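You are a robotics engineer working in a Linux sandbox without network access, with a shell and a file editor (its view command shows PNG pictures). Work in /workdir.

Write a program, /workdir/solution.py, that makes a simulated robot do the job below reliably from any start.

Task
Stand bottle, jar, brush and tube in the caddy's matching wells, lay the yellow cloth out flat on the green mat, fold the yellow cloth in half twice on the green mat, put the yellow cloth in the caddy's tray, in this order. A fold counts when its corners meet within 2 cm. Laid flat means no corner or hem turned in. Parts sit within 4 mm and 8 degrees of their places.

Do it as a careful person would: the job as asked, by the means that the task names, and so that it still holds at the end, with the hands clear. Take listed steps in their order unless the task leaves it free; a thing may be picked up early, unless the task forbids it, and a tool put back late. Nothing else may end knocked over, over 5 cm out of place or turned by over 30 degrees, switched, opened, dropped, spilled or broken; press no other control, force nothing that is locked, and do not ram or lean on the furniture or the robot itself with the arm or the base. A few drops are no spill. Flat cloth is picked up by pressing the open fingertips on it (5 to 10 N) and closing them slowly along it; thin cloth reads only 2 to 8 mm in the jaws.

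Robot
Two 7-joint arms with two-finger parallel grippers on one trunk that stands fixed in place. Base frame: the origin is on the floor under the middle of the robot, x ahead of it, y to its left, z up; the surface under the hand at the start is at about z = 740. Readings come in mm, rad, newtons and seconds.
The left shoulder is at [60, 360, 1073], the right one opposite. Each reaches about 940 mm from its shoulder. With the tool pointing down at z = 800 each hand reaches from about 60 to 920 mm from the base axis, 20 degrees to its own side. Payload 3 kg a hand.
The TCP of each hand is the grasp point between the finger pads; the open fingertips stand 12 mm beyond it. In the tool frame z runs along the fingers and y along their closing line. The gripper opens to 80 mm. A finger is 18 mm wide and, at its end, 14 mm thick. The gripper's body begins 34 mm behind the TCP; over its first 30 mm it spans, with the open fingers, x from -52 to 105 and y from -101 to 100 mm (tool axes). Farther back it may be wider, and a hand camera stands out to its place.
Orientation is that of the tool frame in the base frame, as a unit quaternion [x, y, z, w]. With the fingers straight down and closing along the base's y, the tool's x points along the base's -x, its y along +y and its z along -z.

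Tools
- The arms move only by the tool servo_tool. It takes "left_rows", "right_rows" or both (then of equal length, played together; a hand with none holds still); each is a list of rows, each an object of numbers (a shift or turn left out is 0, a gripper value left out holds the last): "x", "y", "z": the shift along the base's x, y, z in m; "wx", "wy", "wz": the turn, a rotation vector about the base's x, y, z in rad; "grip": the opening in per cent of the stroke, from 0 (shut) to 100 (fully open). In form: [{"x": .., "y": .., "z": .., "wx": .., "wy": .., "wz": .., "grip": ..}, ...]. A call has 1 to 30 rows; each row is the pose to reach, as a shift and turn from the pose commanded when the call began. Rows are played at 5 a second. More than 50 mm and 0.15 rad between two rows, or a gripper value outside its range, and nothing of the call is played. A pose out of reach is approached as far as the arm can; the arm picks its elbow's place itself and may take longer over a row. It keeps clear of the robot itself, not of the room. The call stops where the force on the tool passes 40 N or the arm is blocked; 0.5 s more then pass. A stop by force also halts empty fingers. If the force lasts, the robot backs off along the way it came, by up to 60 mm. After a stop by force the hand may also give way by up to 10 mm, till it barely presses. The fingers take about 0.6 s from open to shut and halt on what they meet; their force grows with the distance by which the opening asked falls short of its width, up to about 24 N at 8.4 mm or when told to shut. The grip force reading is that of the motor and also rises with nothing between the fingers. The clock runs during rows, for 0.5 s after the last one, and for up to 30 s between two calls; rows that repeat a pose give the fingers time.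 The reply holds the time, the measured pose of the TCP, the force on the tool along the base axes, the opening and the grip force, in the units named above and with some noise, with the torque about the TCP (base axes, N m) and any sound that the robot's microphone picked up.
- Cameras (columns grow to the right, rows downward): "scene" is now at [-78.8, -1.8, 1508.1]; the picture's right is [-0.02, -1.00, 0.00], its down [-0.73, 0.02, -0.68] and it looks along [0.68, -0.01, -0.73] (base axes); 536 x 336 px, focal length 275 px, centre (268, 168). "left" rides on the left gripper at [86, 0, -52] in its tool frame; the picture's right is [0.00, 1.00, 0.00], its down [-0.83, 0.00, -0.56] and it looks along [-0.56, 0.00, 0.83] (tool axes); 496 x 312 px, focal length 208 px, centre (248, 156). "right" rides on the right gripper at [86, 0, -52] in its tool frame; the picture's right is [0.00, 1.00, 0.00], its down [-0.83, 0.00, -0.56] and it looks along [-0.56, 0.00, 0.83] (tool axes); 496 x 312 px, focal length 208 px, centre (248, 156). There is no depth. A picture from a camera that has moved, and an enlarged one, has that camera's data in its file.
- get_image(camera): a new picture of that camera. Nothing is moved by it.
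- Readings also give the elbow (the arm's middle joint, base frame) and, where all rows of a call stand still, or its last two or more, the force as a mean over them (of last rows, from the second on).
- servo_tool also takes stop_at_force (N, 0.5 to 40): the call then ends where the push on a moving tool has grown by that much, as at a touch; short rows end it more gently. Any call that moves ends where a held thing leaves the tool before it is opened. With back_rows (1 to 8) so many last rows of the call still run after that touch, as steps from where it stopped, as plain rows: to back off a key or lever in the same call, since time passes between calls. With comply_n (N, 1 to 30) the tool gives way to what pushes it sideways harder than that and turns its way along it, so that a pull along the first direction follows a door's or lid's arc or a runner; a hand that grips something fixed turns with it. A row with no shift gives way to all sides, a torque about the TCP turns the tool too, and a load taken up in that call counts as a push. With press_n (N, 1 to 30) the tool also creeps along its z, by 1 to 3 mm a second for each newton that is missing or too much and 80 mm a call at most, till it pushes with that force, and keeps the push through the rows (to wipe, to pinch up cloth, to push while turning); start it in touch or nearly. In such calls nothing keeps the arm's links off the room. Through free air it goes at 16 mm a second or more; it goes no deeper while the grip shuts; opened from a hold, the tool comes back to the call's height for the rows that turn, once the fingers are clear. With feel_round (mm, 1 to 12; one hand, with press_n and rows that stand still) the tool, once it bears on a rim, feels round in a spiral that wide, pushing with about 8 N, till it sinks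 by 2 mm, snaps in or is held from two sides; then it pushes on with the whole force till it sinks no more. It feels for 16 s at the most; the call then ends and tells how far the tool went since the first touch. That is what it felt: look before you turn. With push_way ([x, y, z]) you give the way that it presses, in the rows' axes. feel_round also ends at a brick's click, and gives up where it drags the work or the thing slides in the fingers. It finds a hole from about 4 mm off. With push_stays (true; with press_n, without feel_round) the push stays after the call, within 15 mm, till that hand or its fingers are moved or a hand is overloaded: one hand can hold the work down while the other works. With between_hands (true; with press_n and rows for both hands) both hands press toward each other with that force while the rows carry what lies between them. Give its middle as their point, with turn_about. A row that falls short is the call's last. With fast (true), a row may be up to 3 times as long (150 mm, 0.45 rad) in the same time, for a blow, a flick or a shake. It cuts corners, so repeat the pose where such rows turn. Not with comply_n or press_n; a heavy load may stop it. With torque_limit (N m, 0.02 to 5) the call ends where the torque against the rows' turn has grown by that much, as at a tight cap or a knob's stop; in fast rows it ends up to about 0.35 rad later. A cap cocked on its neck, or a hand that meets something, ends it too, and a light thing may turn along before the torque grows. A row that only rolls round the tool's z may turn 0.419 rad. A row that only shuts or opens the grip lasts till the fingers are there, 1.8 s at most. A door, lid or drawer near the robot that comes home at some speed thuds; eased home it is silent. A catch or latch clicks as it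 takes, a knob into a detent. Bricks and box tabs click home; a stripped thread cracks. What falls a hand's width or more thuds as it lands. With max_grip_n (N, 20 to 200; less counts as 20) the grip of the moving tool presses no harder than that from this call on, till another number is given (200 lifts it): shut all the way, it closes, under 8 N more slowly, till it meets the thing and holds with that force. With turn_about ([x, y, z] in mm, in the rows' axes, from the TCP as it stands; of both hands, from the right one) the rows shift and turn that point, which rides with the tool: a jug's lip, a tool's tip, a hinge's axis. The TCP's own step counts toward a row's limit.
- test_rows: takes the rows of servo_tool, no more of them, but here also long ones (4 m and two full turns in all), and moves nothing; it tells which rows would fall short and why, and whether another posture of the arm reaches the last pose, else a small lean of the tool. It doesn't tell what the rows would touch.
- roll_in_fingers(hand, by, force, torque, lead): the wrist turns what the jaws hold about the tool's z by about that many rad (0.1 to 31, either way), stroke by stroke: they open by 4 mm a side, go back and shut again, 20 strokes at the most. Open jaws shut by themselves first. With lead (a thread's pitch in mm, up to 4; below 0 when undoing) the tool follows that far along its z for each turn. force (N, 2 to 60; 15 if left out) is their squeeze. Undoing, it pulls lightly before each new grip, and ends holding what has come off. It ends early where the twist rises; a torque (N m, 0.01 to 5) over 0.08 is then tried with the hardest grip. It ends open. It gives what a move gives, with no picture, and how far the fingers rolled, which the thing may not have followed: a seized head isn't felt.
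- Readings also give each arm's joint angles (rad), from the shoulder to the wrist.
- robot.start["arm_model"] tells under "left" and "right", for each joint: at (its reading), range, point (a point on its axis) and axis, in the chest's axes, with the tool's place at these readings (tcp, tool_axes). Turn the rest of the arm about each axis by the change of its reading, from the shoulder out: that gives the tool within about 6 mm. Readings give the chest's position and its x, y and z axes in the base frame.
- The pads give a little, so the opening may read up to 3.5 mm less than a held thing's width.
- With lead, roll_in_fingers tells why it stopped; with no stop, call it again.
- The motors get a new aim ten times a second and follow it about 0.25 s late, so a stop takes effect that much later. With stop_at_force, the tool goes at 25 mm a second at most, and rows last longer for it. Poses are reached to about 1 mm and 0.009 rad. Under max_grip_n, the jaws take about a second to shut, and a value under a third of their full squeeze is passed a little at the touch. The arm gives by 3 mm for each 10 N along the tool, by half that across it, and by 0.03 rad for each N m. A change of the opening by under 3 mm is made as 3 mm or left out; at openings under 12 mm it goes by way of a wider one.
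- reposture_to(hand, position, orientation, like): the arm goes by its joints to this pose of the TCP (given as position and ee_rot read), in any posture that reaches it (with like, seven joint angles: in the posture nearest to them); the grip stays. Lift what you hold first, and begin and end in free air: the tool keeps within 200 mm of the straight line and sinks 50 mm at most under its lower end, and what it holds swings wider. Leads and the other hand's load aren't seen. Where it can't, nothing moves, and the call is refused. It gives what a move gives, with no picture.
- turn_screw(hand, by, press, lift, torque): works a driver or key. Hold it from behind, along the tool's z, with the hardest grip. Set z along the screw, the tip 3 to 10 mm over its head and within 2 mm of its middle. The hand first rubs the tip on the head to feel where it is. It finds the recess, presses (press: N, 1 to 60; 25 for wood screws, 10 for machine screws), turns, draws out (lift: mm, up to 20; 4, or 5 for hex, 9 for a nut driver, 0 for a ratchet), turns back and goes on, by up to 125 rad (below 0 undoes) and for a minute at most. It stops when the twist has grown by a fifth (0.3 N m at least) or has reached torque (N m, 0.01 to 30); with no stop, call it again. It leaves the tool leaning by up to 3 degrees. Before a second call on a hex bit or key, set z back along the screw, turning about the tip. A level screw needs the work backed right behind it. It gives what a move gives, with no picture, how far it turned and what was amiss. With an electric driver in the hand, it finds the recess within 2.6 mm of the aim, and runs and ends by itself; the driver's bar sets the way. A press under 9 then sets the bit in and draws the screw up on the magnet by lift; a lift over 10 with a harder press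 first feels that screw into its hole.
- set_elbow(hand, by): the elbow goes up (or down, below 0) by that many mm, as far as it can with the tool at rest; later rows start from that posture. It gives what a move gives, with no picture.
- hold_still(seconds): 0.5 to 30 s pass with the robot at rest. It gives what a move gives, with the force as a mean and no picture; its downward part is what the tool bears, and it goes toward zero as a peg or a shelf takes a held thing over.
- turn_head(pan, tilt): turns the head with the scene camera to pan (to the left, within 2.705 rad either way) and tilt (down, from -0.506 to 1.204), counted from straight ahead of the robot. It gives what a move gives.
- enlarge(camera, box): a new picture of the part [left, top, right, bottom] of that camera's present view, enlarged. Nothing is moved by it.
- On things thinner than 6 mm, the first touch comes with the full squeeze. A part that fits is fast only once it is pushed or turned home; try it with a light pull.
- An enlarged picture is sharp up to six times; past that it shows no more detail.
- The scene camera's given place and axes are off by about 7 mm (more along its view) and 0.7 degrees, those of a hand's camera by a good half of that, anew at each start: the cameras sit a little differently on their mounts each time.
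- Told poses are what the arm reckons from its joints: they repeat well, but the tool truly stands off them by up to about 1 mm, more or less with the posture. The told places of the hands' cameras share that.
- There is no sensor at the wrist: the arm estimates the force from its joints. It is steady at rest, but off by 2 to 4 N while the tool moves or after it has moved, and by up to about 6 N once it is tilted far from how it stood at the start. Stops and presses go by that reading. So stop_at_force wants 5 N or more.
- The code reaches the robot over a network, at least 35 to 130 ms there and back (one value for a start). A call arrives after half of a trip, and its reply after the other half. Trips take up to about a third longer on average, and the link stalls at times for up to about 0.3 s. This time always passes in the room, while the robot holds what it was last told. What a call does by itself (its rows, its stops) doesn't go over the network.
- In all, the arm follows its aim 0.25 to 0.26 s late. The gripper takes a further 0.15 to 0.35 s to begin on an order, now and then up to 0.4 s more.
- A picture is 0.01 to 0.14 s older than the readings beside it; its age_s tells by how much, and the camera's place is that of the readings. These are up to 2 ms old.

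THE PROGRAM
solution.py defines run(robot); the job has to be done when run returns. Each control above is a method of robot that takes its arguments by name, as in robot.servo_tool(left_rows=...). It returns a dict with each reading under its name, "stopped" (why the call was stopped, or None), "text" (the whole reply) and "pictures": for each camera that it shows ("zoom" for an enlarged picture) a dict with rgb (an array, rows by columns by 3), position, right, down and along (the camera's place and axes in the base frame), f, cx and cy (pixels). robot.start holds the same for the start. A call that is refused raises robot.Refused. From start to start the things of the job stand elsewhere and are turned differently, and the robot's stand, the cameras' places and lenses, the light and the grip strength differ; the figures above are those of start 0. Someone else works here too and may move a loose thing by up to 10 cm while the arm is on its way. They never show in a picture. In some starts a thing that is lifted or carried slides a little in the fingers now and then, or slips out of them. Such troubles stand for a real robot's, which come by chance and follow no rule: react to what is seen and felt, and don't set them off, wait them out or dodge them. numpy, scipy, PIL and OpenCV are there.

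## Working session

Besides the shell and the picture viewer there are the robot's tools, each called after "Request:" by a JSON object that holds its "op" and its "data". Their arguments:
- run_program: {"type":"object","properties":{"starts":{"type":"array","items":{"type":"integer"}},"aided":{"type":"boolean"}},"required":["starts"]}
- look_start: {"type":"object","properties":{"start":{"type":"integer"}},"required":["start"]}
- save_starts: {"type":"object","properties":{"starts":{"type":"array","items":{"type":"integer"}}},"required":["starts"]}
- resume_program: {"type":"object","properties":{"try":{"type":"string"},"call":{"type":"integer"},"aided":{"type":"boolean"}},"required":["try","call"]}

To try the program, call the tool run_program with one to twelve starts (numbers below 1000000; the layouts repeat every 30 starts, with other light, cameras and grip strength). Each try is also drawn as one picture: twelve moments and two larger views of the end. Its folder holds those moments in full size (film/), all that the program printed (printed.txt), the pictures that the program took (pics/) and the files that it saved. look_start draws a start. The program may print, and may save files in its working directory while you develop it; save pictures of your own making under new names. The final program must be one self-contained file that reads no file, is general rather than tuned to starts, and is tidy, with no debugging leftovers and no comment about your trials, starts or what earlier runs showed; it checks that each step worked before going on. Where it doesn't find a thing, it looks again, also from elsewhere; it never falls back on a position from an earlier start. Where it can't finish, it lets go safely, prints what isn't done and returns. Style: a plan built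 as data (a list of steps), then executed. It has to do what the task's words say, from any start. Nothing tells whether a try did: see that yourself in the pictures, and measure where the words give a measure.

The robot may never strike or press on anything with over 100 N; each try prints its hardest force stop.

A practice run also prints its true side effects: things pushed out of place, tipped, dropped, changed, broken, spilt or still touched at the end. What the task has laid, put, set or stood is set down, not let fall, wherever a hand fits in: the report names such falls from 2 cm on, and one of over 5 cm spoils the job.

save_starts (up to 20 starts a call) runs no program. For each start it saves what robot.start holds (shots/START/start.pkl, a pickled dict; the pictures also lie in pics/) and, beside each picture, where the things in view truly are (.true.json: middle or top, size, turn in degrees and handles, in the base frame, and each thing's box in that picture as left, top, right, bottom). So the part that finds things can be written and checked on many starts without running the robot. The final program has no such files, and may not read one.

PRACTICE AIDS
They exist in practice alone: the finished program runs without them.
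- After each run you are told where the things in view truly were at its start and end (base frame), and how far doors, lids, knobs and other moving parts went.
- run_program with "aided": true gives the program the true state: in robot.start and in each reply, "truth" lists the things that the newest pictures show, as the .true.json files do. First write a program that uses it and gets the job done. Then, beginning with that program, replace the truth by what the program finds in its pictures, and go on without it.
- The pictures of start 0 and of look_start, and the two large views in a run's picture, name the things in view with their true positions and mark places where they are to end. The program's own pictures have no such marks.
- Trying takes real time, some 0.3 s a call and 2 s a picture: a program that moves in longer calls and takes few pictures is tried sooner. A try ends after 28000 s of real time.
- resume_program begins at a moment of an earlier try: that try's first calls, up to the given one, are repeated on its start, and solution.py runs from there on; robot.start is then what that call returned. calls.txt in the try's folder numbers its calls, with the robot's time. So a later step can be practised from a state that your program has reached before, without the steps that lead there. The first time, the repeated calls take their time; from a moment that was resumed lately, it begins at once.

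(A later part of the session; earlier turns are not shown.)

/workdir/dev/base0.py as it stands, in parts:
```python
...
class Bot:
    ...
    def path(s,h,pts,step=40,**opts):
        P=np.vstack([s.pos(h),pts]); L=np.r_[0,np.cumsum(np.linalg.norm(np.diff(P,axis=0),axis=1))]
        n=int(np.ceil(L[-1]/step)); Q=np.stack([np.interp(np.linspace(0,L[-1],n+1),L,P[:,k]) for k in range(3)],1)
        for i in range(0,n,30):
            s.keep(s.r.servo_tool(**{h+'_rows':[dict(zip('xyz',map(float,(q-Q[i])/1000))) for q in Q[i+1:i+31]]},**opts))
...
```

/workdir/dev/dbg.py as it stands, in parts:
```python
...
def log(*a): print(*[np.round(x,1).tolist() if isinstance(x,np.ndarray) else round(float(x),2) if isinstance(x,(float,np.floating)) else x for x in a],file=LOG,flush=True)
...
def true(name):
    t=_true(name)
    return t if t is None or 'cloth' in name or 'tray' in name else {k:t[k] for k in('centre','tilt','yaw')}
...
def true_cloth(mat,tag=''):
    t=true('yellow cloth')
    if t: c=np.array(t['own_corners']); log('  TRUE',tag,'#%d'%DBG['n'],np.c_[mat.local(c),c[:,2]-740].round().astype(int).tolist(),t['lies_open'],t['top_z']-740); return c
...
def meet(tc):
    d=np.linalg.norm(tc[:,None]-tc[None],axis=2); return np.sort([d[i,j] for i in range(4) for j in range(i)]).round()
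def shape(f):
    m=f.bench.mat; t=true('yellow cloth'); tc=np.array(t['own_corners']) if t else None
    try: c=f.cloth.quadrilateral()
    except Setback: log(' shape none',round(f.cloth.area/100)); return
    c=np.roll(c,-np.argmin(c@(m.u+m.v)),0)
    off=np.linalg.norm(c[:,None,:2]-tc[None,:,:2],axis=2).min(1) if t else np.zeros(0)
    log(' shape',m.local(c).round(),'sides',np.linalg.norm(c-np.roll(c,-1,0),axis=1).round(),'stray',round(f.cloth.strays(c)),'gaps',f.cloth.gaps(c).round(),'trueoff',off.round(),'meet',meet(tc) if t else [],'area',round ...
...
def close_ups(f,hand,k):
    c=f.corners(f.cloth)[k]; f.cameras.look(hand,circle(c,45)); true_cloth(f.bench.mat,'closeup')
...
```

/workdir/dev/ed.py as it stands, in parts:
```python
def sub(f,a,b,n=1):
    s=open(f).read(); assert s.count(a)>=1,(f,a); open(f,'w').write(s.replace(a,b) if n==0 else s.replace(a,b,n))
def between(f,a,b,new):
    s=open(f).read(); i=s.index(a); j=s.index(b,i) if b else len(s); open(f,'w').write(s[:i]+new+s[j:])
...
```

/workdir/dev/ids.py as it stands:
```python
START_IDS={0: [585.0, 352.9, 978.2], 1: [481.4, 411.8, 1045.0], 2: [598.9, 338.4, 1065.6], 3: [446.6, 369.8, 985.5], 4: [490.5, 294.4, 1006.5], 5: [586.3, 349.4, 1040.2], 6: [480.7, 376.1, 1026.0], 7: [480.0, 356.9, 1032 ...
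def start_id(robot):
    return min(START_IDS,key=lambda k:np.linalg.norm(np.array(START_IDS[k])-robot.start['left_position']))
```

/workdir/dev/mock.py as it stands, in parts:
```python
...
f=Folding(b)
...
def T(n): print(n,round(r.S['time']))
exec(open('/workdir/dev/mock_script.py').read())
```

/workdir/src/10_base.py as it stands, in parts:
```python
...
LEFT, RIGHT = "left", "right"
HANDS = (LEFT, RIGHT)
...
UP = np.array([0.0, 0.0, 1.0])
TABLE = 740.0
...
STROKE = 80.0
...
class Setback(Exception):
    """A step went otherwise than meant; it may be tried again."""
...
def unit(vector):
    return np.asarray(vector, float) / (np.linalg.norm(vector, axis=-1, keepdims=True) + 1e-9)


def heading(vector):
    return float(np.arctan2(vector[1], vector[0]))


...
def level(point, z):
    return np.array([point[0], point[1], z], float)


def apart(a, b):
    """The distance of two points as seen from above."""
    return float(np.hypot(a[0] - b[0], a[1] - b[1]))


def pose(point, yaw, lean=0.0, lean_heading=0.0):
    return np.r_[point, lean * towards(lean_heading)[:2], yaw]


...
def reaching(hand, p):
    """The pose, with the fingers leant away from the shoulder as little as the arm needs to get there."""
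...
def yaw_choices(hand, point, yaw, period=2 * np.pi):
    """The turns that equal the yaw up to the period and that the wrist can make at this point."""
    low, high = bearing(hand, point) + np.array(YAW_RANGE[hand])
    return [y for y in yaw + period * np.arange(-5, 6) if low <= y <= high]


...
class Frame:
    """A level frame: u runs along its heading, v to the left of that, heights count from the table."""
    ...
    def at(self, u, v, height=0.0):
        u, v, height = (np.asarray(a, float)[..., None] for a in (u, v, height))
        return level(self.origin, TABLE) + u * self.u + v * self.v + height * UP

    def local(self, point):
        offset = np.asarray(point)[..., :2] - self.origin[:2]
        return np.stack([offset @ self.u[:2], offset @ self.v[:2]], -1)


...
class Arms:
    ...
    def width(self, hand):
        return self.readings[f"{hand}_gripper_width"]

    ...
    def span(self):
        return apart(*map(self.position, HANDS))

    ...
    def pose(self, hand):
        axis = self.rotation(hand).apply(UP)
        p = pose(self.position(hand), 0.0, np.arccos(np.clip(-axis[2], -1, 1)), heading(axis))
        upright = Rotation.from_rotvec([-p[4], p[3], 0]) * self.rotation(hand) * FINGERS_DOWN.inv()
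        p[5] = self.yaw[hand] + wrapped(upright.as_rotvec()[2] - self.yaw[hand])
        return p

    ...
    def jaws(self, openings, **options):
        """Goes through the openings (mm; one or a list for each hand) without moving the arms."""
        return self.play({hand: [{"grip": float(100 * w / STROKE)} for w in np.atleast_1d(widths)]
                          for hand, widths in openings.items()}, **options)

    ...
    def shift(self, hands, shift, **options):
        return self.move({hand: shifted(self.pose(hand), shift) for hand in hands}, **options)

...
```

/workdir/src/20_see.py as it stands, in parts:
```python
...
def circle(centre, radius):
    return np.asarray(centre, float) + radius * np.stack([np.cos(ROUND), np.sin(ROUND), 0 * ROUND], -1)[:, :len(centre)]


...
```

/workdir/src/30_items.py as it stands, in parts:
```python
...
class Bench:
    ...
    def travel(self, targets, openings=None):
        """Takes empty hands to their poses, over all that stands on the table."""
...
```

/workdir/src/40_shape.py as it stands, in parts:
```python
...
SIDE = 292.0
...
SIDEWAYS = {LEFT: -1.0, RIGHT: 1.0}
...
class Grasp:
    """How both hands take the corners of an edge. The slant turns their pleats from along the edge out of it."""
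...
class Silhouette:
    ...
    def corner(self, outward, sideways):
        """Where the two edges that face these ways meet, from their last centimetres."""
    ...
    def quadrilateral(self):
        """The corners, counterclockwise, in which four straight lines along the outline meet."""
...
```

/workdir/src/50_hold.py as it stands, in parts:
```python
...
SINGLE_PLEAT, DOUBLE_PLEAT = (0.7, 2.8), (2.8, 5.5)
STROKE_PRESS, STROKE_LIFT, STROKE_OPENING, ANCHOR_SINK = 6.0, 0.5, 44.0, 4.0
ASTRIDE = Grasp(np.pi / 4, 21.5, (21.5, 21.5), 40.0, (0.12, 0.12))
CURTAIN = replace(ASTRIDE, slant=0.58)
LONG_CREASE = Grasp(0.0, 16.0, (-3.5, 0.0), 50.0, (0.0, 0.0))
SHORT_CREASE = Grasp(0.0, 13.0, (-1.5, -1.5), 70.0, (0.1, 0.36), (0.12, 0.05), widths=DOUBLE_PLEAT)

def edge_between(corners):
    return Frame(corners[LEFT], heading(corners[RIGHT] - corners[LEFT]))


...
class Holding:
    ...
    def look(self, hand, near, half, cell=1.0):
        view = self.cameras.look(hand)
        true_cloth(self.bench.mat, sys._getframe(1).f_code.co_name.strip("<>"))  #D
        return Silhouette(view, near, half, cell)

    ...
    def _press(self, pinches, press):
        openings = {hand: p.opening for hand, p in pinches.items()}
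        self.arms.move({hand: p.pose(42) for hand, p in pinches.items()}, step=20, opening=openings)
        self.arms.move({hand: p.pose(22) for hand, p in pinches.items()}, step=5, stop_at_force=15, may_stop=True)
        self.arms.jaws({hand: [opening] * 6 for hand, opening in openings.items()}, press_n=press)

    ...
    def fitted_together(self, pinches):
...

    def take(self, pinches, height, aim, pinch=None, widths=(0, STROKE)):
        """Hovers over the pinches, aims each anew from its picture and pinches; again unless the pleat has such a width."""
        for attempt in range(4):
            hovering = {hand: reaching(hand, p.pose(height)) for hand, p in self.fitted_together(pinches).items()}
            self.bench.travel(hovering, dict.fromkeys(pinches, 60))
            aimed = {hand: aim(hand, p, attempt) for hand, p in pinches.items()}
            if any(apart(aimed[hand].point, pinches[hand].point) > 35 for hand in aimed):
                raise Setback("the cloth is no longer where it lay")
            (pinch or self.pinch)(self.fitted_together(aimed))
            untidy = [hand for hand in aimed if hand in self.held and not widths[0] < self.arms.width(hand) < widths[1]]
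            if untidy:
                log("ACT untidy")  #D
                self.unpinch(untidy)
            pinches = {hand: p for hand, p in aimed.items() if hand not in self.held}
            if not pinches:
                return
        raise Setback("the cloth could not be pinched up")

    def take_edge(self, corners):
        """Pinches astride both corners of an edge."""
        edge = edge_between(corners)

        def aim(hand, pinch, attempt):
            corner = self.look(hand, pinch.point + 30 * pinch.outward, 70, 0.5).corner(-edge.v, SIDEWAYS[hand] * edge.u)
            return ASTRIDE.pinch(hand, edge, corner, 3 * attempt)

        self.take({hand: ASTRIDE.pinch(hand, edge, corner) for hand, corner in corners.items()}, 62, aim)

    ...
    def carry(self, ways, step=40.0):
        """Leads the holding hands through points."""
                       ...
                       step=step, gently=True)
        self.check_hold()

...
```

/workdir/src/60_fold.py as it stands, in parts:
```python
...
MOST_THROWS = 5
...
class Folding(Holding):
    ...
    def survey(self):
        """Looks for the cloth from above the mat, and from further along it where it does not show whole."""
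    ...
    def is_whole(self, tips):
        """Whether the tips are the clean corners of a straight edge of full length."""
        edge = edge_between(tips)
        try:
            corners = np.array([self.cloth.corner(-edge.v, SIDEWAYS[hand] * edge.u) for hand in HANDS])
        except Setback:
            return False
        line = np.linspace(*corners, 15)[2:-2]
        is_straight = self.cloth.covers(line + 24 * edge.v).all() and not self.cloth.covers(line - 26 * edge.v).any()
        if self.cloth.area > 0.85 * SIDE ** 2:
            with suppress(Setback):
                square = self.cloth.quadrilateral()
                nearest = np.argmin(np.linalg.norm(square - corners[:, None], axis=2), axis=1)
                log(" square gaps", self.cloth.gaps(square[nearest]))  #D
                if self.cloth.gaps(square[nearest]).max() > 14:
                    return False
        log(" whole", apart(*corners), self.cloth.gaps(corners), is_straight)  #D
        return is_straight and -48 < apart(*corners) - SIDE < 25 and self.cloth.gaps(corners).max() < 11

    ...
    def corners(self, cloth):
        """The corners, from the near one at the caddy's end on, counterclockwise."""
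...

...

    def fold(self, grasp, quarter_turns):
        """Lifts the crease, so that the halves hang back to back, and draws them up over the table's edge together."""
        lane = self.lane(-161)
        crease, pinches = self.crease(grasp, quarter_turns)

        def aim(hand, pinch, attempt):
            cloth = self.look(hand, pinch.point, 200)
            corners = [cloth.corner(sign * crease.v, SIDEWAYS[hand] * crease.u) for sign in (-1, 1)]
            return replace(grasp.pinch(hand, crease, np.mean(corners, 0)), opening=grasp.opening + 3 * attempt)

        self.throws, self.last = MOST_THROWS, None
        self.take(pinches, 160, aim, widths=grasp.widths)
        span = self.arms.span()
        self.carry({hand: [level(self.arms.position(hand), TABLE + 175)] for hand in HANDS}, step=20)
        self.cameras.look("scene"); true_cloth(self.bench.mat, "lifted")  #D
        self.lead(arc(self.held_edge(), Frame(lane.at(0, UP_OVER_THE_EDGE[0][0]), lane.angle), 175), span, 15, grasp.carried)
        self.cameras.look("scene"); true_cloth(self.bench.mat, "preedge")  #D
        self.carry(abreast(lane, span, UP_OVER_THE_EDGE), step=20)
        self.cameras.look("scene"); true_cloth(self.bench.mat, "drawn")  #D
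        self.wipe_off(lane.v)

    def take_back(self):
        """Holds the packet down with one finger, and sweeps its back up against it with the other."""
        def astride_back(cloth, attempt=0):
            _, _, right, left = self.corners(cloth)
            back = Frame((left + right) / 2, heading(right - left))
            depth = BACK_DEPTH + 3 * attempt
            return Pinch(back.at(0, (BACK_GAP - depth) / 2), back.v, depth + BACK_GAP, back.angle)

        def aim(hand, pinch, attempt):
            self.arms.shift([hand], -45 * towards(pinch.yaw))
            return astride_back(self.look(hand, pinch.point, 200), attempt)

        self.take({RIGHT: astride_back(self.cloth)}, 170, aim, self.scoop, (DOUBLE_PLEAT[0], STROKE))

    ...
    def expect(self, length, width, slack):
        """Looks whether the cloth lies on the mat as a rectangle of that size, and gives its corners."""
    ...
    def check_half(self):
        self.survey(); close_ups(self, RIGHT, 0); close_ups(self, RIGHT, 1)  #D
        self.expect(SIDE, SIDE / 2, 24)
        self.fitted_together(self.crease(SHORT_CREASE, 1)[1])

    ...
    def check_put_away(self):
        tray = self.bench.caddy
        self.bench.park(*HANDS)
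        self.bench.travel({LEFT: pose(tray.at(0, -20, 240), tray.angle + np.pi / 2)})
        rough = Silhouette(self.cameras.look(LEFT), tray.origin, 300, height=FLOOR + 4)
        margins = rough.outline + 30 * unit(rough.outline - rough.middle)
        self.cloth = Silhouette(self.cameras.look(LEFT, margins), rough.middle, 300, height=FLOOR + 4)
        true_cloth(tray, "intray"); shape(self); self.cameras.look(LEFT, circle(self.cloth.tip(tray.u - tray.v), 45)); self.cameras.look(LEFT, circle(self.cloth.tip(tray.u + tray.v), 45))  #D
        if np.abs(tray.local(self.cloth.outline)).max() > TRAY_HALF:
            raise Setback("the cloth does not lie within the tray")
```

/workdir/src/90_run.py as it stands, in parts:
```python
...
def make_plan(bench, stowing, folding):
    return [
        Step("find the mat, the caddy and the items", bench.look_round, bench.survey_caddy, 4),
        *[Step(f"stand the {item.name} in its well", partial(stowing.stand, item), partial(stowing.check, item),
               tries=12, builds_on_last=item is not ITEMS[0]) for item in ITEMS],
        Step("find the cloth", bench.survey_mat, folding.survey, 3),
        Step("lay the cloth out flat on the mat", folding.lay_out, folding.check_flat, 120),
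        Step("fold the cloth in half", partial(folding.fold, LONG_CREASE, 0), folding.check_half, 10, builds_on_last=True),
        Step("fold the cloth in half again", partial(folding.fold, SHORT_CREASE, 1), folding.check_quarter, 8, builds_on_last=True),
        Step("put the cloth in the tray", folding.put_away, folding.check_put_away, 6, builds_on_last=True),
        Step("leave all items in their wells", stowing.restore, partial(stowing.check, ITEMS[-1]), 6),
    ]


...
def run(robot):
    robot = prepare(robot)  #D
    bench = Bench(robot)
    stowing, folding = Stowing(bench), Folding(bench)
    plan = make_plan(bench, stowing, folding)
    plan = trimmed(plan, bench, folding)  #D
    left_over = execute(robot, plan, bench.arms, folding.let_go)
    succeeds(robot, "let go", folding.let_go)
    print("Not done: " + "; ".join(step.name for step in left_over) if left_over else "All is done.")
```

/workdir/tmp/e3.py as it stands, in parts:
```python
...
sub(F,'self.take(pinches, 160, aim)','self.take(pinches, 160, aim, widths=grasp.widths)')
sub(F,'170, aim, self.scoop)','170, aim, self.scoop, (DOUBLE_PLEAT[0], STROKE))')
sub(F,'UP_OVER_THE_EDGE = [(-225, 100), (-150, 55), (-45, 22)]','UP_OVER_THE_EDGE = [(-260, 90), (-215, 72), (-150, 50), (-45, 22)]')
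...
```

```bash
cd /workdir
python - <<'E'
import sys; sys.path.insert(0,'/workdir/dev')
from ed import *
sub(K,'SHORT_CREASE = Grasp(0.0, 13.0, (-1.5, -1.5), 70.0, (0.1, 0.36), (0.12, 0.05), widths=DOUBLE_PLEAT)',
      'SHORT_CREASE = Grasp(0.0, 13.0, (-3.0, -3.0), 79.0, (0.1, 0.36), (0.12, 0.05), widths=DOUBLE_PLEAT)\nPAT = Grasp(np.pi / 4, 3.0, (3.0, 3.0), 0.0, (0.12, 0.12))')
sub(K,'LONG_CREASE = Grasp(0.0, 16.0, (-3.5, 0.0), 50.0, (0.0, 0.0))','LONG_CREASE = Grasp(0.0, 16.0, (-3.5, 1.0), 50.0, (0.0, 0.0))')
between(K,'    def take(self, pinches, height','    def take_edge(','''    def hover(self, pinches, height):
        hovering = {hand: reaching(hand, p.pose(height)) for hand, p in self.fitted_together(pinches).items()}
        self.bench.travel(hovering, dict.fromkeys(pinches, 60))

    def take(self, pinches, height, aim, pinch=None):
        """Hovers over the pinches, aims each anew from its picture and pinches; again after a miss."""
        for attempt in range(4):
            self.hover(pinches, height)
            aimed = {hand: aim(hand, p, attempt) for hand, p in pinches.items()}
            if any(apart(aimed[hand].point, pinches[hand].point) > 35 for hand in aimed):
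                raise Setback("the cloth is no longer where it lay")
            pinches = {hand: aimed[hand] for hand in (pinch or self.pinch)(self.fitted_together(aimed))}
            if not pinches:
                return
        raise Setback("the cloth could not be pinched up")

    def take_tidily(self, pinches, widths):
        """Pinches with both hands; smooths the pleats out again unless both have such a width."""
        if self.pinch(pinches) or not all(widths[0] < self.arms.width(hand) < widths[1] for hand in pinches):
            log("ACT untidy")  #D
            self.held = {}
            self.arms.jaws({hand: [0] * 6 for hand in pinches}, press_n=STROKE_PRESS)
            self.arms.jaws({hand: np.linspace(13, min(p.opening + 4, STROKE), 10) for hand, p in pinches.items()},
                           press_n=STROKE_PRESS)
            self.arms.shift(pinches, 45 * UP, step=15)
            raise Setback("the cloth did not come up in a tidy pleat")

    def pat(self, corners):
        """Presses both corners of an edge flat."""
        edge = edge_between(corners)
        pinches = self.fitted_together({hand: PAT.pinch(hand, edge, corner) for hand, corner in corners.items()})
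        self.bench.travel({hand: p.pose(50) for hand, p in pinches.items()}, dict.fromkeys(pinches, 0))
        self._press(pinches, 10.0)
        self.arms.shift(pinches, 40 * UP, step=20)
        self.cameras.look("scene"); true_cloth(self.bench.mat, "patted")  #D

''')
between(F,'    def fold(self, grasp, quarter_turns):','        span = self.arms.span()\n        self.carry({hand: [level','''    def take_crease(self, grasp, quarter_turns):
        """The crease's direction shows best from high above, and its place from near by."""
        crease, pinches = self.crease(grasp, quarter_turns)
        self.hover(pinches, 160)
        ends = {}
        for hand, pinch in pinches.items():
            cloth = self.look(hand, pinch.point, 200)
            ends[hand] = crease.local([cloth.corner(sign * crease.v, SIDEWAYS[hand] * crease.u) for sign in (-1, 1)]).mean(0)
        offset = (ends[LEFT][1] + ends[RIGHT][1]) / 2
        aimed = {hand: grasp.pinch(hand, crease, crease.at(ends[hand][0], offset)) for hand in HANDS}
        log(" crease", ends[LEFT], ends[RIGHT], [apart(aimed[hand].point, pinches[hand].point) for hand in HANDS])  #D
        if any(apart(aimed[hand].point, pinches[hand].point) > 18 for hand in HANDS):
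            raise Setback("the cloth is no longer where it lay")
        self.take_tidily(self.fitted_together(aimed), grasp.widths)

    def fold(self, grasp, quarter_turns):
        """Lifts the crease, so that the halves hang back to back, and draws them up over the table's edge together."""
        lane = self.lane(-161)
        self.throws, self.last = MOST_THROWS if quarter_turns else 0, None
        if not quarter_turns: self.pat(dict(zip(HANDS, self.corners(self.cloth))))  #D
        self.take_crease(grasp, quarter_turns)
''')
sub(F,'170, aim, self.scoop, (DOUBLE_PLEAT[0], STROKE))','170, aim, self.scoop)')
sub(F,'''        edge = edge_between(tips)
        try:
            corners''','''        edge = edge_between(tips)
        try:
            self.fitted_together({hand: ASTRIDE.pinch(hand, edge, tip) for hand, tip in tips.items()})
            corners''')
sub(F,'        self.survey(); close_ups(self, RIGHT, 0); close_ups(self, RIGHT, 1)  #D\n        self.expect(SIDE, SIDE / 2, 24)','        self.expect(SIDE, SIDE / 2, 24)\n        oracle(self, 1)  #D')
sub(F,'        close_ups(self, RIGHT, 1)  #D','        oracle(self, 2)  #D')
between(F,'        true_cloth(tray, "intray")','        if np.abs(tray.local','        true_cloth(tray, "intray"); shape(self); oracle(self, 3)  #D\n')
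sub(R,'folding.check_half, 10,','folding.check_half, 40,'); sub(R,'folding.check_quarter, 8,','folding.check_quarter, 40,')
E
cat >> dev/dbg.py <<'E'
ORACLE=(13.5,22)
def oracle(f,stage):
    t=true('yellow cloth'); tc=np.array(t['own_corners']) if t else np.zeros((4,3)); m=meet(tc); n0=DBG['n']
    fr=f.bench.mat if stage<3 else Frame(f.bench.caddy.origin,f.bench.caddy.angle+np.pi/2); hand=RIGHT if stage<3 else LEFT
    key=tuple(tc.round().ravel())
    if DBG.get('key')!=key:
        DBG['key']=key
        q=f.cloth.quadrilateral(); q=np.roll(q,-np.argmin(q@(fr.u+fr.v)),0)
        for k,su in ((0,-1),(1,1)):
            out=unit(su*fr.u-fr.v)
            with suppress(Setback):
                f.bench.travel({hand:reaching(hand,pose(level(q[k],TABLE+(115 if stage<3 else 140))+(55 if stage<3 else 40)*out,yaw_choices(hand,q[k],heading(-out))[0]))})
                f.cameras.look(hand,circle(q[k]-12*out,42))
        log('CHECK',stage,n0,DBG['n'],m)
    if stage==1 and m[1]>ORACLE[0] or stage==2 and m[-1]>ORACLE[1]: raise Setback('oracle')
E
echo "TIME_LIMIT=1000; LOOPS=3; ITEMS_TOO=False" > dev/x_cloth.py
sed -i 's/^    print("Not done: "/    left_over = left_over[:1]  #D\n    print("Not done: "/' src/90_run.py
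dev/build.sh dev/x_cloth.py; cat dev/mock.py | head -40; cat dev/mock_script_full.py | head -40
```

```text
# smoke test of the motion code with a kinematic stand-in: python dev/mock.py [dx dy]
import sys,os,pickle; os.makedirs('/workdir/tmp/mock',exist_ok=True); os.chdir('/workdir/tmp/mock')
exec(open('/workdir/solution.py').read())
def keep(*a): pass
DBG['sid']=0
class Fake:
    class Refused(Exception): pass
    def __init__(s):
        s.start=pickle.load(open('/workdir/shots/0/start.pkl','rb')); s.S={k:v for k,v in s.start.items() if k not in('pictures','arm_model')}; s.S.update(stopped=None,text=''); s.poly=None; s.least=1e9; s.taut=240
    def servo_tool(s,left_rows=None,right_rows=None,**o):
        n=0; P={}
        for h,rows in ((LEFT,left_rows),(RIGHT,right_rows)):
            if not rows: continue
            assert 1<=len(rows)<=30 and n in(0,len(rows)); n=len(rows); k=3 if o.get('fast') else 1
            A=np.array([[0]*6]+[[r.get(c,0) for c in('x','y','z','wx','wy','wz')] for r in rows],float)
            assert np.linalg.norm(np.diff(A[:,:3],axis=0),axis=1).max()<=.05*k,'row too long'
            R=Rotation.from_rotvec(A[:,3:]); assert (R[1:]*R[:-1].inv()).magnitude().max()<=.15*k,'row turns too far'
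            s.S[h+'_position']=list(np.array(s.S[h+'_position'])+1000*A[-1,:3]); s.S[h+'_ee_rot']=list((R[-1]*Rotation.from_quat(s.S[h+'_ee_rot'])).as_quat())
            if o.get('press_n'): s.S[h+'_position'][2]=754
            g=[r['grip'] for r in rows if 'grip' in r]
            if g: assert 0<=min(g) and max(g)<=100; s.S[h+'_gripper_width']=max(g[-1]*.8,2.2); s.S[h+'_grip_force']=24*(g[-1]==0)
        if o.get('stop_at_force')==6 and right_rows and abs(right_rows[-1].get('z',0))<1e-6:
            d=np.subtract(s.S['right_position'],s.S['left_position']); s.S['right_position']=list(s.S['left_position']+unit(d)*s.taut); return dict(s.S,stopped='force')
        s.S['time']+=n*.2+.5; return dict(s.S)
    def hold_still(s,seconds): s.S['time']+=seconds; return dict(s.S)
    def pic(s,camera):
        if camera=='scene': p=dict(s.start['pictures']['scene'])
        else:
            R=Rotation.from_quat(s.S[camera+'_ee_rot']); p=dict(position=s.S[camera+'_position']+R.apply([86,0,-52]),right=R.apply([0,1,0]),down=R.apply([-.829,0,-.559]),along=R.apply([-.559,0,.829]),f=208,cx=248,cy=156,rgb=np.zeros((312,496,3)))
        v=View(p,0,np.ones(3)); px=np.stack(np.meshgrid(np.arange(v.rgb.shape[1]),np.arange(v.rgb.shape[0])),-1)+.5; X=v.on_level(px,742)[...,:2]
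        im=np.full(v.rgb.shape,200,np.uint8); inside=v.rays(px)[...,2]<0
        for a,b in zip(s.poly,np.roll(s.poly,-1,0)): inside&=(b[0]-a[0])*(X[...,1]-a[1])-(b[1]-a[1])*(X[...,0]-a[0])>0
        im[inside]=(210,170,30); p['rgb']=im; return p
    def get_image(s,camera): return dict(s.S,pictures={camera:s.pic(camera)})
    def enlarge(s,camera,box): return dict(s.S,pictures={'zoom':s.pic(camera)})
d=np.array([*map(float,sys.argv[1:3])] or [0,0])
r=Fake(); b=Bench(r); b.mat=m=Frame(np.array([827,-191.])+d,-np.pi/4); b.mat_half=np.array([310,185.]); b.caddy=Frame(m.at(-435,-54),m.angle); b.bodies={i:Body(i,b.caddy.at(*i.well,FLOOR),UP) for i in ITEMS}
b.cameras.white={c:np.full(3,200.) for c in('scene',LEFT,RIGHT)}
f=Folding(b)
def rect(u0,u1,v0,v1): r.poly=m.at([u0,u1,u1,u0],[v0,v0,v1,v1])
DBG['bench']=b
r.reposture_to=lambda **k: dict(r.S)
b.survey_caddy=lambda:None
def placed(L): rect(-155-L/2,-155+L/2,-172,-26)
b.park(*HANDS); rect(-80,80,-80,50); f.survey(); f.take_hem(); n=f.trail_lowest_corner(); tri(n-20*LEFTWARD,LEFTWARD); f.take_tip(LEFT,n,LEFTWARD); r.taut=330
n=f.trail_next_corner(); tri(n+20*AHEAD+20*LEFTWARD,-AHEAD); f.take_tip(RIGHT,n,-AHEAD); r.taut=240; f.trail_side(); T('spread')
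rect(-265,27,-160,120); f.survey(); f.lay_out(); T('near'); rect(-271,21,-148,144); f.check_flat(); f.lay_out(); T('side'); f.flicks=3; f.survey(); r.taut=274; f.lay_out(); T('turn')
f.survey(); f.fold(LONG_CREASE,0); T('fold1'); placed(292); f.check_half()
f.fold(SHORT_CREASE,1); T('fold2'); placed(146); f.check_quarter(); f.put_away(); T('tray'); rect(-508,-362,-127,19); f.check_put_away(); f.survey()
f.take_hem(); f.trail_lowest_corner(); f.let_go()
rect(-290,0,-148,142); f.survey(); f.take_edge(f.edge(-m.v)); f.swing_round(f.lane(-145)); f.let_go(); T('letgo2')
```

```bash
cd /workdir && ls src dev && wc -l src/*.py solution.py && cat dev/x_cloth.py && cat dev/build.sh
```

```text
dev:
air.py
arms.py
base0.py
build.sh
callof.py
chain.py
dbg.py
ed.py
f1.py
f2.py
f3.py
f4.py
f5.py
first.py
hand.py
ids.py
ik.py
last.sh
lay.py
lib1.py
lib2.py
mock.py
mock_script.py
mock_script_full.py
mock_script_iron.py
off.py
old
pads.py
pm.py
pushed.py
pv.py
px.py
sets.py
sheet.py
si.py
stub.py
sum.py
throws.py
tucks.py
tz.py
vc.py
vo.py
vs.py
vt.py
vv.py
x_clamp.py
x_cloth.py
x_data.py
x_drop.py
x_flat.py
x_fold2.py
x_gap.py
x_iron.py
x_items.py
x_lib.py
x_pinch.py
x_reach.py
x_rub.py
x_shake.py
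x_tray.py
x_unfold.py

src:
10_base.py
20_see.py
30_items.py
40_shape.py
50_hold.py
60_fold.py
90_run.py
   381 src/10_base.py
   307 src/20_see.py
   396 src/30_items.py
   157 src/40_shape.py
   305 src/50_hold.py
   341 src/60_fold.py
    70 src/90_run.py
  2058 solution.py
  4015 total
TIME_LIMIT=1000; LOOPS=3; ITEMS_TOO=False
#!/bin/bash
# dev/build.sh [extra.py]: dev build (with logging);  dev/build.sh final : clean build
cd /workdir
if [ "$1" = final ]; then cat src/*.py | grep -v '#D$' > solution.py
else cat src/*.py dev/dbg.py dev/ids.py "$@" > solution.py; fi
python -m py_compile solution.py
```

```bash
cd /workdir && cat src/60_fold.py
```

```text
# ---------------------------------------------------------------- spreading, folding and putting away the cloth

# Ways of the hands across the mat, as (v, height).
FLICK = [(-70, 300), (5, 300), (80, 300), (60, 290), (20, 170), (-30, 125), (-70, 90), (-105, 55)]
UP_OVER_THE_EDGE = [(-260, 90), (-215, 72), (-150, 50), (-45, 22)]
OVER_THE_EDGE = [(-235, 290), (-235, 110)]
ACROSS_AND_BACK = [(-215, 75), (-150, 55), (0, 70), (70, 65), (45, 90), (-10, 65), (-40, 22)]
MOST_THROWS = 5
LEAST_LACK = 8.0
BACK_DEPTH, BACK_GAP = 28.0, 10.0
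INTO_THE_TRAY = [(175, 36), (145, 52), (70, 52), (10, 34), (-42, 26)]


class Folding(Holding):
    """All edges are laid towards the mat's near side, with the left hand at the caddy's end."""

    def __init__(self, bench):
        super().__init__(bench)
        self.cloth = None
        self.throws, self.last = 0, None

    def lane(self, u):
        return Frame(self.bench.mat.at(u, 0), self.bench.mat.angle)

    def survey(self):
        """Looks for the cloth from above the mat, and from further along it where it does not show whole."""
        mat, sights = self.bench.mat, []
        self.bench.park(LEFT) if self.arms.span() > 320 else self.bench.park(*HANDS)
        for u, v in ((-130, -150), (-330, -150), (70, -120), (-130, -20), (-330, 0)):
            self.bench.travel({RIGHT: reaching(RIGHT, pose(mat.at(u, v, 330), mat.angle + np.pi / 2))})
            self.arms.unwind(RIGHT)
            with suppress(Setback):
                rough = Silhouette(self.cameras.look(RIGHT), mat.origin, 700)
                margins = rough.outline + 30 * unit(rough.outline - rough.middle)
                sights.append(Silhouette(self.cameras.look(RIGHT, margins), rough.middle, 300))
                if sights[-1].is_border.all():
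                    break
        if not sights:
            raise Setback("the cloth is not in sight")
        self.cloth = max(sights, key=lambda cloth: (cloth.is_border.all(), cloth.area))
        true_cloth(mat, "survey"); shape(self)  #D
        return self.cloth

    def edge(self, outward):
        """The tips at both ends of the edge that faces that way, each for its hand."""
        outline = self.cloth.outline
        return {hand: outline[np.argmax(outline @ (outward + SIDEWAYS[hand] * across(outward)))] for hand in HANDS}

    def is_whole(self, tips):
        """Whether the tips are the clean corners of a straight edge of full length."""
        edge = edge_between(tips)
        try:
            self.fitted_together({hand: ASTRIDE.pinch(hand, edge, tip) for hand, tip in tips.items()})
            corners = np.array([self.cloth.corner(-edge.v, SIDEWAYS[hand] * edge.u) for hand in HANDS])
        except Setback:
            return False
        line = np.linspace(*corners, 15)[2:-2]
        is_straight = self.cloth.covers(line + 24 * edge.v).all() and not self.cloth.covers(line - 26 * edge.v).any()
        if self.cloth.area > 0.85 * SIDE ** 2:
            with suppress(Setback):
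                square = self.cloth.quadrilateral()
                nearest = np.argmin(np.linalg.norm(square - corners[:, None], axis=2), axis=1)
                log(" square gaps", self.cloth.gaps(square[nearest]))  #D
                if self.cloth.gaps(square[nearest]).max() > 14:
                    return False
        log(" whole", apart(*corners), self.cloth.gaps(corners), is_straight)  #D
        return is_straight and -48 < apart(*corners) - SIDE < 25 and self.cloth.gaps(corners).max() < 11

    def take_hem(self):
        """Pinches up the hem at some way from a corner, if it can where the cloth lies single."""
        choices = self.cloth.hem_pinches() + self.cloth.inner_pinches()
        pinches = list(islice(filter(None, (self.fitted(RIGHT, pinch) for pinch in choices)), 5))
        for number, pinch in enumerate(pinches):
            for deeper in (0, 18):
                pinch = replace(pinch, point=pinch.point - deeper * pinch.outward)
                self.bench.travel({RIGHT: reaching(RIGHT, pinch.pose(80))}, {RIGHT: pinch.opening})
                if not self.pinch({RIGHT: pinch}):
                    if self.arms.width(RIGHT) < SINGLE_PLEAT[1] or number >= min(3, len(pinches) - 1):
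                        return
                    self.release(RIGHT)
                    break
        raise Setback("the cloth could not be pinched up")

    def trail_lowest_corner(self):
        """Lets the cloth hang from the right hand and draws its lowest corner out on the mat."""
        start, top = self.arms.position(RIGHT), self.bench.mat.at(-270, 70, 420)
        self.held[RIGHT].lean = 0.0
        self.carry({RIGHT: [level(start, TABLE + 300), level(start, TABLE + 420)]})
        self.held[RIGHT].yaw = np.pi / 2
        self.carry({RIGHT: [top]})
        self.arms.rest(1.0)
        self.cameras.look("scene"); true_cloth(self.bench.mat, "hang")  #D
        self.carry({RIGHT: [top - way * LEFTWARD - drop * UP for way, drop in ((0, 60), (50, 110), (170, 205), (335, 290))]})
        return top - 100 * LEFTWARD

    def trail_next_corner(self):
        """Draws the cloth away from the robot between both hands, so that a corner next to the left one trails."""
        lane = Frame(self.bench.mat.at(-276, -136) + 170 * LEFTWARD, heading(-LEFTWARD))
        self.held[LEFT].yaw, self.held[LEFT].lean = -np.pi / 2, 0.0
        self.carry({hand: [self.arms.position(hand) + rise * UP, lane.at(u, 40, 300)]
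                    for hand, rise, u in ((LEFT, 150, 0), (RIGHT, 60, 250))})
        span = self.stretch(420) - 10
        self.cameras.look("scene"); true_cloth(self.bench.mat, "curtain")  #D
        self.carry({hand: [lane.at(u, v, height) for v, height in ((0, 260), (30, 200), (160, 140))]
                    for hand, u in ((LEFT, 0), (RIGHT, span))})
        self.held[LEFT].lean = 0.45
        self.carry({LEFT: [lane.at(0, 262, 48)], RIGHT: [lane.at(span, 262, 25)]})
        self.release(RIGHT)
        return lane.at(170, 90)

    def find_an_edge(self):
        """Ends with two neighbouring corners of the crumpled cloth in the hands."""
        self.take_hem()
        self.take_tip(LEFT, self.trail_lowest_corner(), LEFTWARD)
        self.take_tip(RIGHT, self.trail_next_corner(), -AHEAD)

    def hang(self, frame):
        """Lets the cloth hang taut between the hands, and gives their distance."""
        self.swing_round(frame)
        return self.stretch(280) - 6

    def trail_side(self):
        """Draws the held edge towards the caddy, so that the side at the right hand trails along the near side."""
        mat = self.bench.mat

        def station(u, turn, span):
            return Frame(mat.at(u, -138) - span / 2 * towards(mat.angle - turn), mat.angle - turn)

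        span = self.hang(station(80, 0.7, 230))
        self.arms.rest(1.0)
        self.cameras.look("scene"); true_cloth(self.bench.mat, "preside")  #D
        self.lead([(station(u, turn, span), height)
                   for u, turn, height in ((55, 0.75, 240), (-60, 1.1, 130), (-165, 1.5, 45), (-208, 1.62, 20))], span, 25)
        self.unpinch()

    def throw_flat(self, tips):
        """Takes an edge, swings the opposite one out and lets the cloth settle."""
        lane = self.lane(-125)
        self.take_edge(tips)
        span = self.hang(Frame(lane.at(0, -50), lane.angle))
        self.flick(abreast(lane, span, FLICK))
        self.carry(abreast(lane, span, [(-122, 20)]), step=20)
        self.unpinch()

    def turn_over(self, tips):
        """Draws the cloth up over the table's edge with its other face on top, and lays the held end back on it."""
        lane = self.lane(-130)
        self.take_edge(tips)
        span = self.hang(Frame(lane.at(0, -120), lane.angle))
        self.carry(abreast(lane, span, OVER_THE_EDGE))
        self.carry(abreast(lane, span, ACROSS_AND_BACK), step=25)
        self.unpinch()

    def smooth_across(self, outward, shares):
        """Strokes the cloth out along lines that run like the edge which faces that way, wherever it is too narrow."""
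        edge, cloth = edge_between(self.edge(outward)), self.cloth
        extent, steps = edge.local(cloth.outline)[:, 1].max(), np.arange(-80.0, SIDE + 80)
        for share in shares:
            line = Frame(edge.at(0, 38 + share * (extent - 76)), edge.angle)
            tracks = [steps[cloth.covers(line.at(steps, v))] for v in (-26, 0, 26)]
            left, right = np.array([track[[0, -1]] for track in tracks if len(track) > 100]).T
            lack = SIDE - (right - left).min()
            log(" line", share, left, right, lack)  #D
            if lack > LEAST_LACK:
                for hand, here, there in ((LEFT, left, right), (RIGHT, right, left)):
                    sign = SIDEWAYS[hand]
                    start = sign * ((sign * here).min() - 60)
                    end = sign * min((sign * here).max() + lack + 4, (sign * here).min() + 60)
                    anchors = [line.at(there[1] + sign * inset, v) for v in (0, -40, -80) for inset in (35, 65, 95, 125)]
                    with suppress(Setback):
                        self.stroke(hand, line, start, end, [p for p in anchors if cloth.covers(circle(p, 15)).all()])

    def smooth(self):
        log("ACT iron")  #D
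        self.bench.park(RIGHT)
        self.smooth_across(-self.bench.mat.v, (0, 0.5, 1))
        self.smooth_across(-self.bench.mat.u, (0,))

    def spread(self):
        log("ACT spread")  #D
        self.find_an_edge()
        self.trail_side()
        self.throws = 0

    def throw_near_edge(self):
        log("ACT near")  #D
        self.throw_flat(self.edge(-self.bench.mat.v))

    def throw_side(self):
        log("ACT side")  #D
        self.throw_flat(self.edge(-self.bench.mat.u))

    def throw_turned_over(self):
        """Brings the far corners near with their other face on top, where they can be stroked out."""
        log("ACT flip")  #D
        self.turn_over(self.edge(-self.bench.mat.v))
        self.survey()
        self.bench.park(RIGHT)
        self.smooth_across(-self.bench.mat.v, (0,))
        self.survey()
        self.throw_near_edge()

    def has_far_corner_turned_in(self):
        with suppress(Setback):
            return self.cloth.gaps(self.corners(self.cloth)[2:]).max() > 13
        return True

    def next_move(self):
        """What brings the cloth nearer to lying flat, from how it lies and what was done last."""
        openness = self.cloth.area / SIDE ** 2
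        if self.last in (self.throw_near_edge, self.throw_side, self.throw_turned_over) and openness > 0.7:
            return self.smooth
        if self.throws >= MOST_THROWS:
            return self.spread
        if self.last == self.smooth and openness > 0.8:
            is_stuck = self.has_far_corner_turned_in() and self.throws % 2
            return self.throw_turned_over if is_stuck else self.throw_side
        if openness > 0.4 and self.is_whole(self.edge(-self.bench.mat.v)):
            return self.throw_near_edge
        return self.spread

    def lay_out(self):
        move, self.last = self.next_move(), None
        self.throws += 1 if move != self.smooth else 0
        move()
        self.last = move

    def corners(self, cloth):
        """The corners, from the near one at the caddy's end on, counterclockwise."""
        corners = cloth.quadrilateral()
        return np.roll(corners, -np.argmin(corners @ (self.bench.mat.u + self.bench.mat.v)), 0)

    def crease(self, grasp, quarter_turns):
        """The frame of a line that halves the cloth, and the pinches on its ends."""
        corners = np.roll(self.corners(self.cloth), quarter_turns, 0)
        ends = {LEFT: (corners[0] + corners[3]) / 2, RIGHT: (corners[1] + corners[2]) / 2}
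        return edge_between(ends), {hand: grasp.pinch(hand, edge_between(ends), ends[hand]) for hand in HANDS}

    def take_crease(self, grasp, quarter_turns):
        """The crease's direction shows best from high above, and its place from near by."""
        crease, pinches = self.crease(grasp, quarter_turns)
        self.hover(pinches, 160)
        ends = {}
        for hand, pinch in pinches.items():
            cloth = self.look(hand, pinch.point, 200)
            ends[hand] = crease.local([cloth.corner(sign * crease.v, SIDEWAYS[hand] * crease.u) for sign in (-1, 1)]).mean(0)
        offset = (ends[LEFT][1] + ends[RIGHT][1]) / 2
        aimed = {hand: grasp.pinch(hand, crease, crease.at(ends[hand][0], offset)) for hand in HANDS}
        log(" crease", ends[LEFT], ends[RIGHT], [apart(aimed[hand].point, pinches[hand].point) for hand in HANDS])  #D
        if any(apart(aimed[hand].point, pinches[hand].point) > 18 for hand in HANDS):
            raise Setback("the cloth is no longer where it lay")
        self.take_tidily(self.fitted_together(aimed), grasp.widths)

    def fold(self, grasp, quarter_turns):
        """Lifts the crease, so that the halves hang back to back, and draws them up over the table's edge together."""
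        lane = self.lane(-161)
        self.throws, self.last = MOST_THROWS if quarter_turns else 0, None
        if not quarter_turns: self.pat(dict(zip(HANDS, self.corners(self.cloth))))  #D
        self.take_crease(grasp, quarter_turns)
        span = self.arms.span()
        self.carry({hand: [level(self.arms.position(hand), TABLE + 175)] for hand in HANDS}, step=20)
        self.cameras.look("scene"); true_cloth(self.bench.mat, "lifted")  #D
        self.lead(arc(self.held_edge(), Frame(lane.at(0, UP_OVER_THE_EDGE[0][0]), lane.angle), 175), span, 15, grasp.carried)
        self.cameras.look("scene"); true_cloth(self.bench.mat, "preedge")  #D
        self.carry(abreast(lane, span, UP_OVER_THE_EDGE), step=20)
        self.cameras.look("scene"); true_cloth(self.bench.mat, "drawn")  #D
        self.wipe_off(lane.v)

    def take_back(self):
        """Holds the packet down with one finger, and sweeps its back up against it with the other."""
        def astride_back(cloth, attempt=0):
            _, _, right, left = self.corners(cloth)
            back = Frame((left + right) / 2, heading(right - left))
            depth = BACK_DEPTH + 3 * attempt
            return Pinch(back.at(0, (BACK_GAP - depth) / 2), back.v, depth + BACK_GAP, back.angle)

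        def aim(hand, pinch, attempt):
            self.arms.shift([hand], -45 * towards(pinch.yaw))
            return astride_back(self.look(hand, pinch.point, 200), attempt)

        self.take({RIGHT: astride_back(self.cloth)}, 170, aim, self.scoop)

    def put_away(self):
        """Takes the packet by its back, turns it on the mat and draws it over the rim into the tray."""
        self.bench.survey_caddy()
        self.bench.park(LEFT)
        self.take_back()
        tray, held, start = self.bench.caddy, self.held[RIGHT], self.arms.position(RIGHT)
        turn = arc(Frame(start - 50 * held.outward, held.yaw), Frame(tray.at(240, -8), tray.angle + np.pi / 2), 28)
        self.arms.move({RIGHT: [reaching(RIGHT, pose(frame.at(0, 50, height), frame.angle)) for frame, height in turn]},
                       step=15, gently=True)
        self.cameras.look("scene"); true_cloth(self.bench.mat, "turned")  #D
        held.yaw, held.lean, held.outward = turn[-1][0].angle, 0.0, -tray.u
        self.carry({RIGHT: [tray.at(u, -8, height) for u, height in INTO_THE_TRAY]}, step=15)
        self.cameras.look("scene"); true_cloth(self.bench.mat, "drawn")  #D
        self.wipe_off(-tray.u, 20)

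    def expect(self, length, width, slack):
        """Looks whether the cloth lies on the mat as a rectangle of that size, and gives its corners."""
        corners = self.survey().quadrilateral()
        sides = np.sort(np.linalg.norm(corners - np.roll(corners, 1, 0), axis=1))
        if np.abs(sides - [width, width, length, length]).max() > slack:
            raise Setback(f"the sides of the cloth measure {', '.join(f'{side:.0f}' for side in sides)} mm")
        if self.cloth.strays(corners) > slack - 2:
            raise Setback("a hem of the cloth is out of line")
        if not self.bench.is_over_mat(corners, 12):
            raise Setback("the cloth does not lie wholly on the mat")
        return corners

    def check_flat(self):
        corners = self.expect(SIDE, SIDE, 16)
        tips = np.array([self.cloth.tip(corner - self.cloth.middle) for corner in corners])
        gaps, sharpness = self.cloth.gaps(corners), self.cloth.sharpness(tips)
        log(" sharp", sharpness * 100)  #D
        if ((gaps > 15) | (sharpness < np.where(gaps > 9, 0.66, 0.645))).any():
            raise Setback("a corner of the cloth is turned in")
        if self.cloth.area < 0.97 * SIDE ** 2:
            raise Setback("the cloth lies in pleats")
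        self.fitted_together(self.crease(LONG_CREASE, 0)[1])

    def check_half(self):
        self.expect(SIDE, SIDE / 2, 24)
        oracle(self, 1)  #D
        self.fitted_together(self.crease(SHORT_CREASE, 1)[1])

    def check_quarter(self):
        self.expect(SIDE / 2, SIDE / 2, 28)
        oracle(self, 2)  #D

    def check_put_away(self):
        tray = self.bench.caddy
        self.bench.park(*HANDS)
        self.bench.travel({LEFT: pose(tray.at(0, -20, 240), tray.angle + np.pi / 2)})
        rough = Silhouette(self.cameras.look(LEFT), tray.origin, 300, height=FLOOR + 4)
        margins = rough.outline + 30 * unit(rough.outline - rough.middle)
        self.cloth = Silhouette(self.cameras.look(LEFT, margins), rough.middle, 300, height=FLOOR + 4)
        true_cloth(tray, "intray"); shape(self); oracle(self, 3)  #D
        if np.abs(tray.local(self.cloth.outline)).max() > TRAY_HALF:
            raise Setback("the cloth does not lie within the tray")
```

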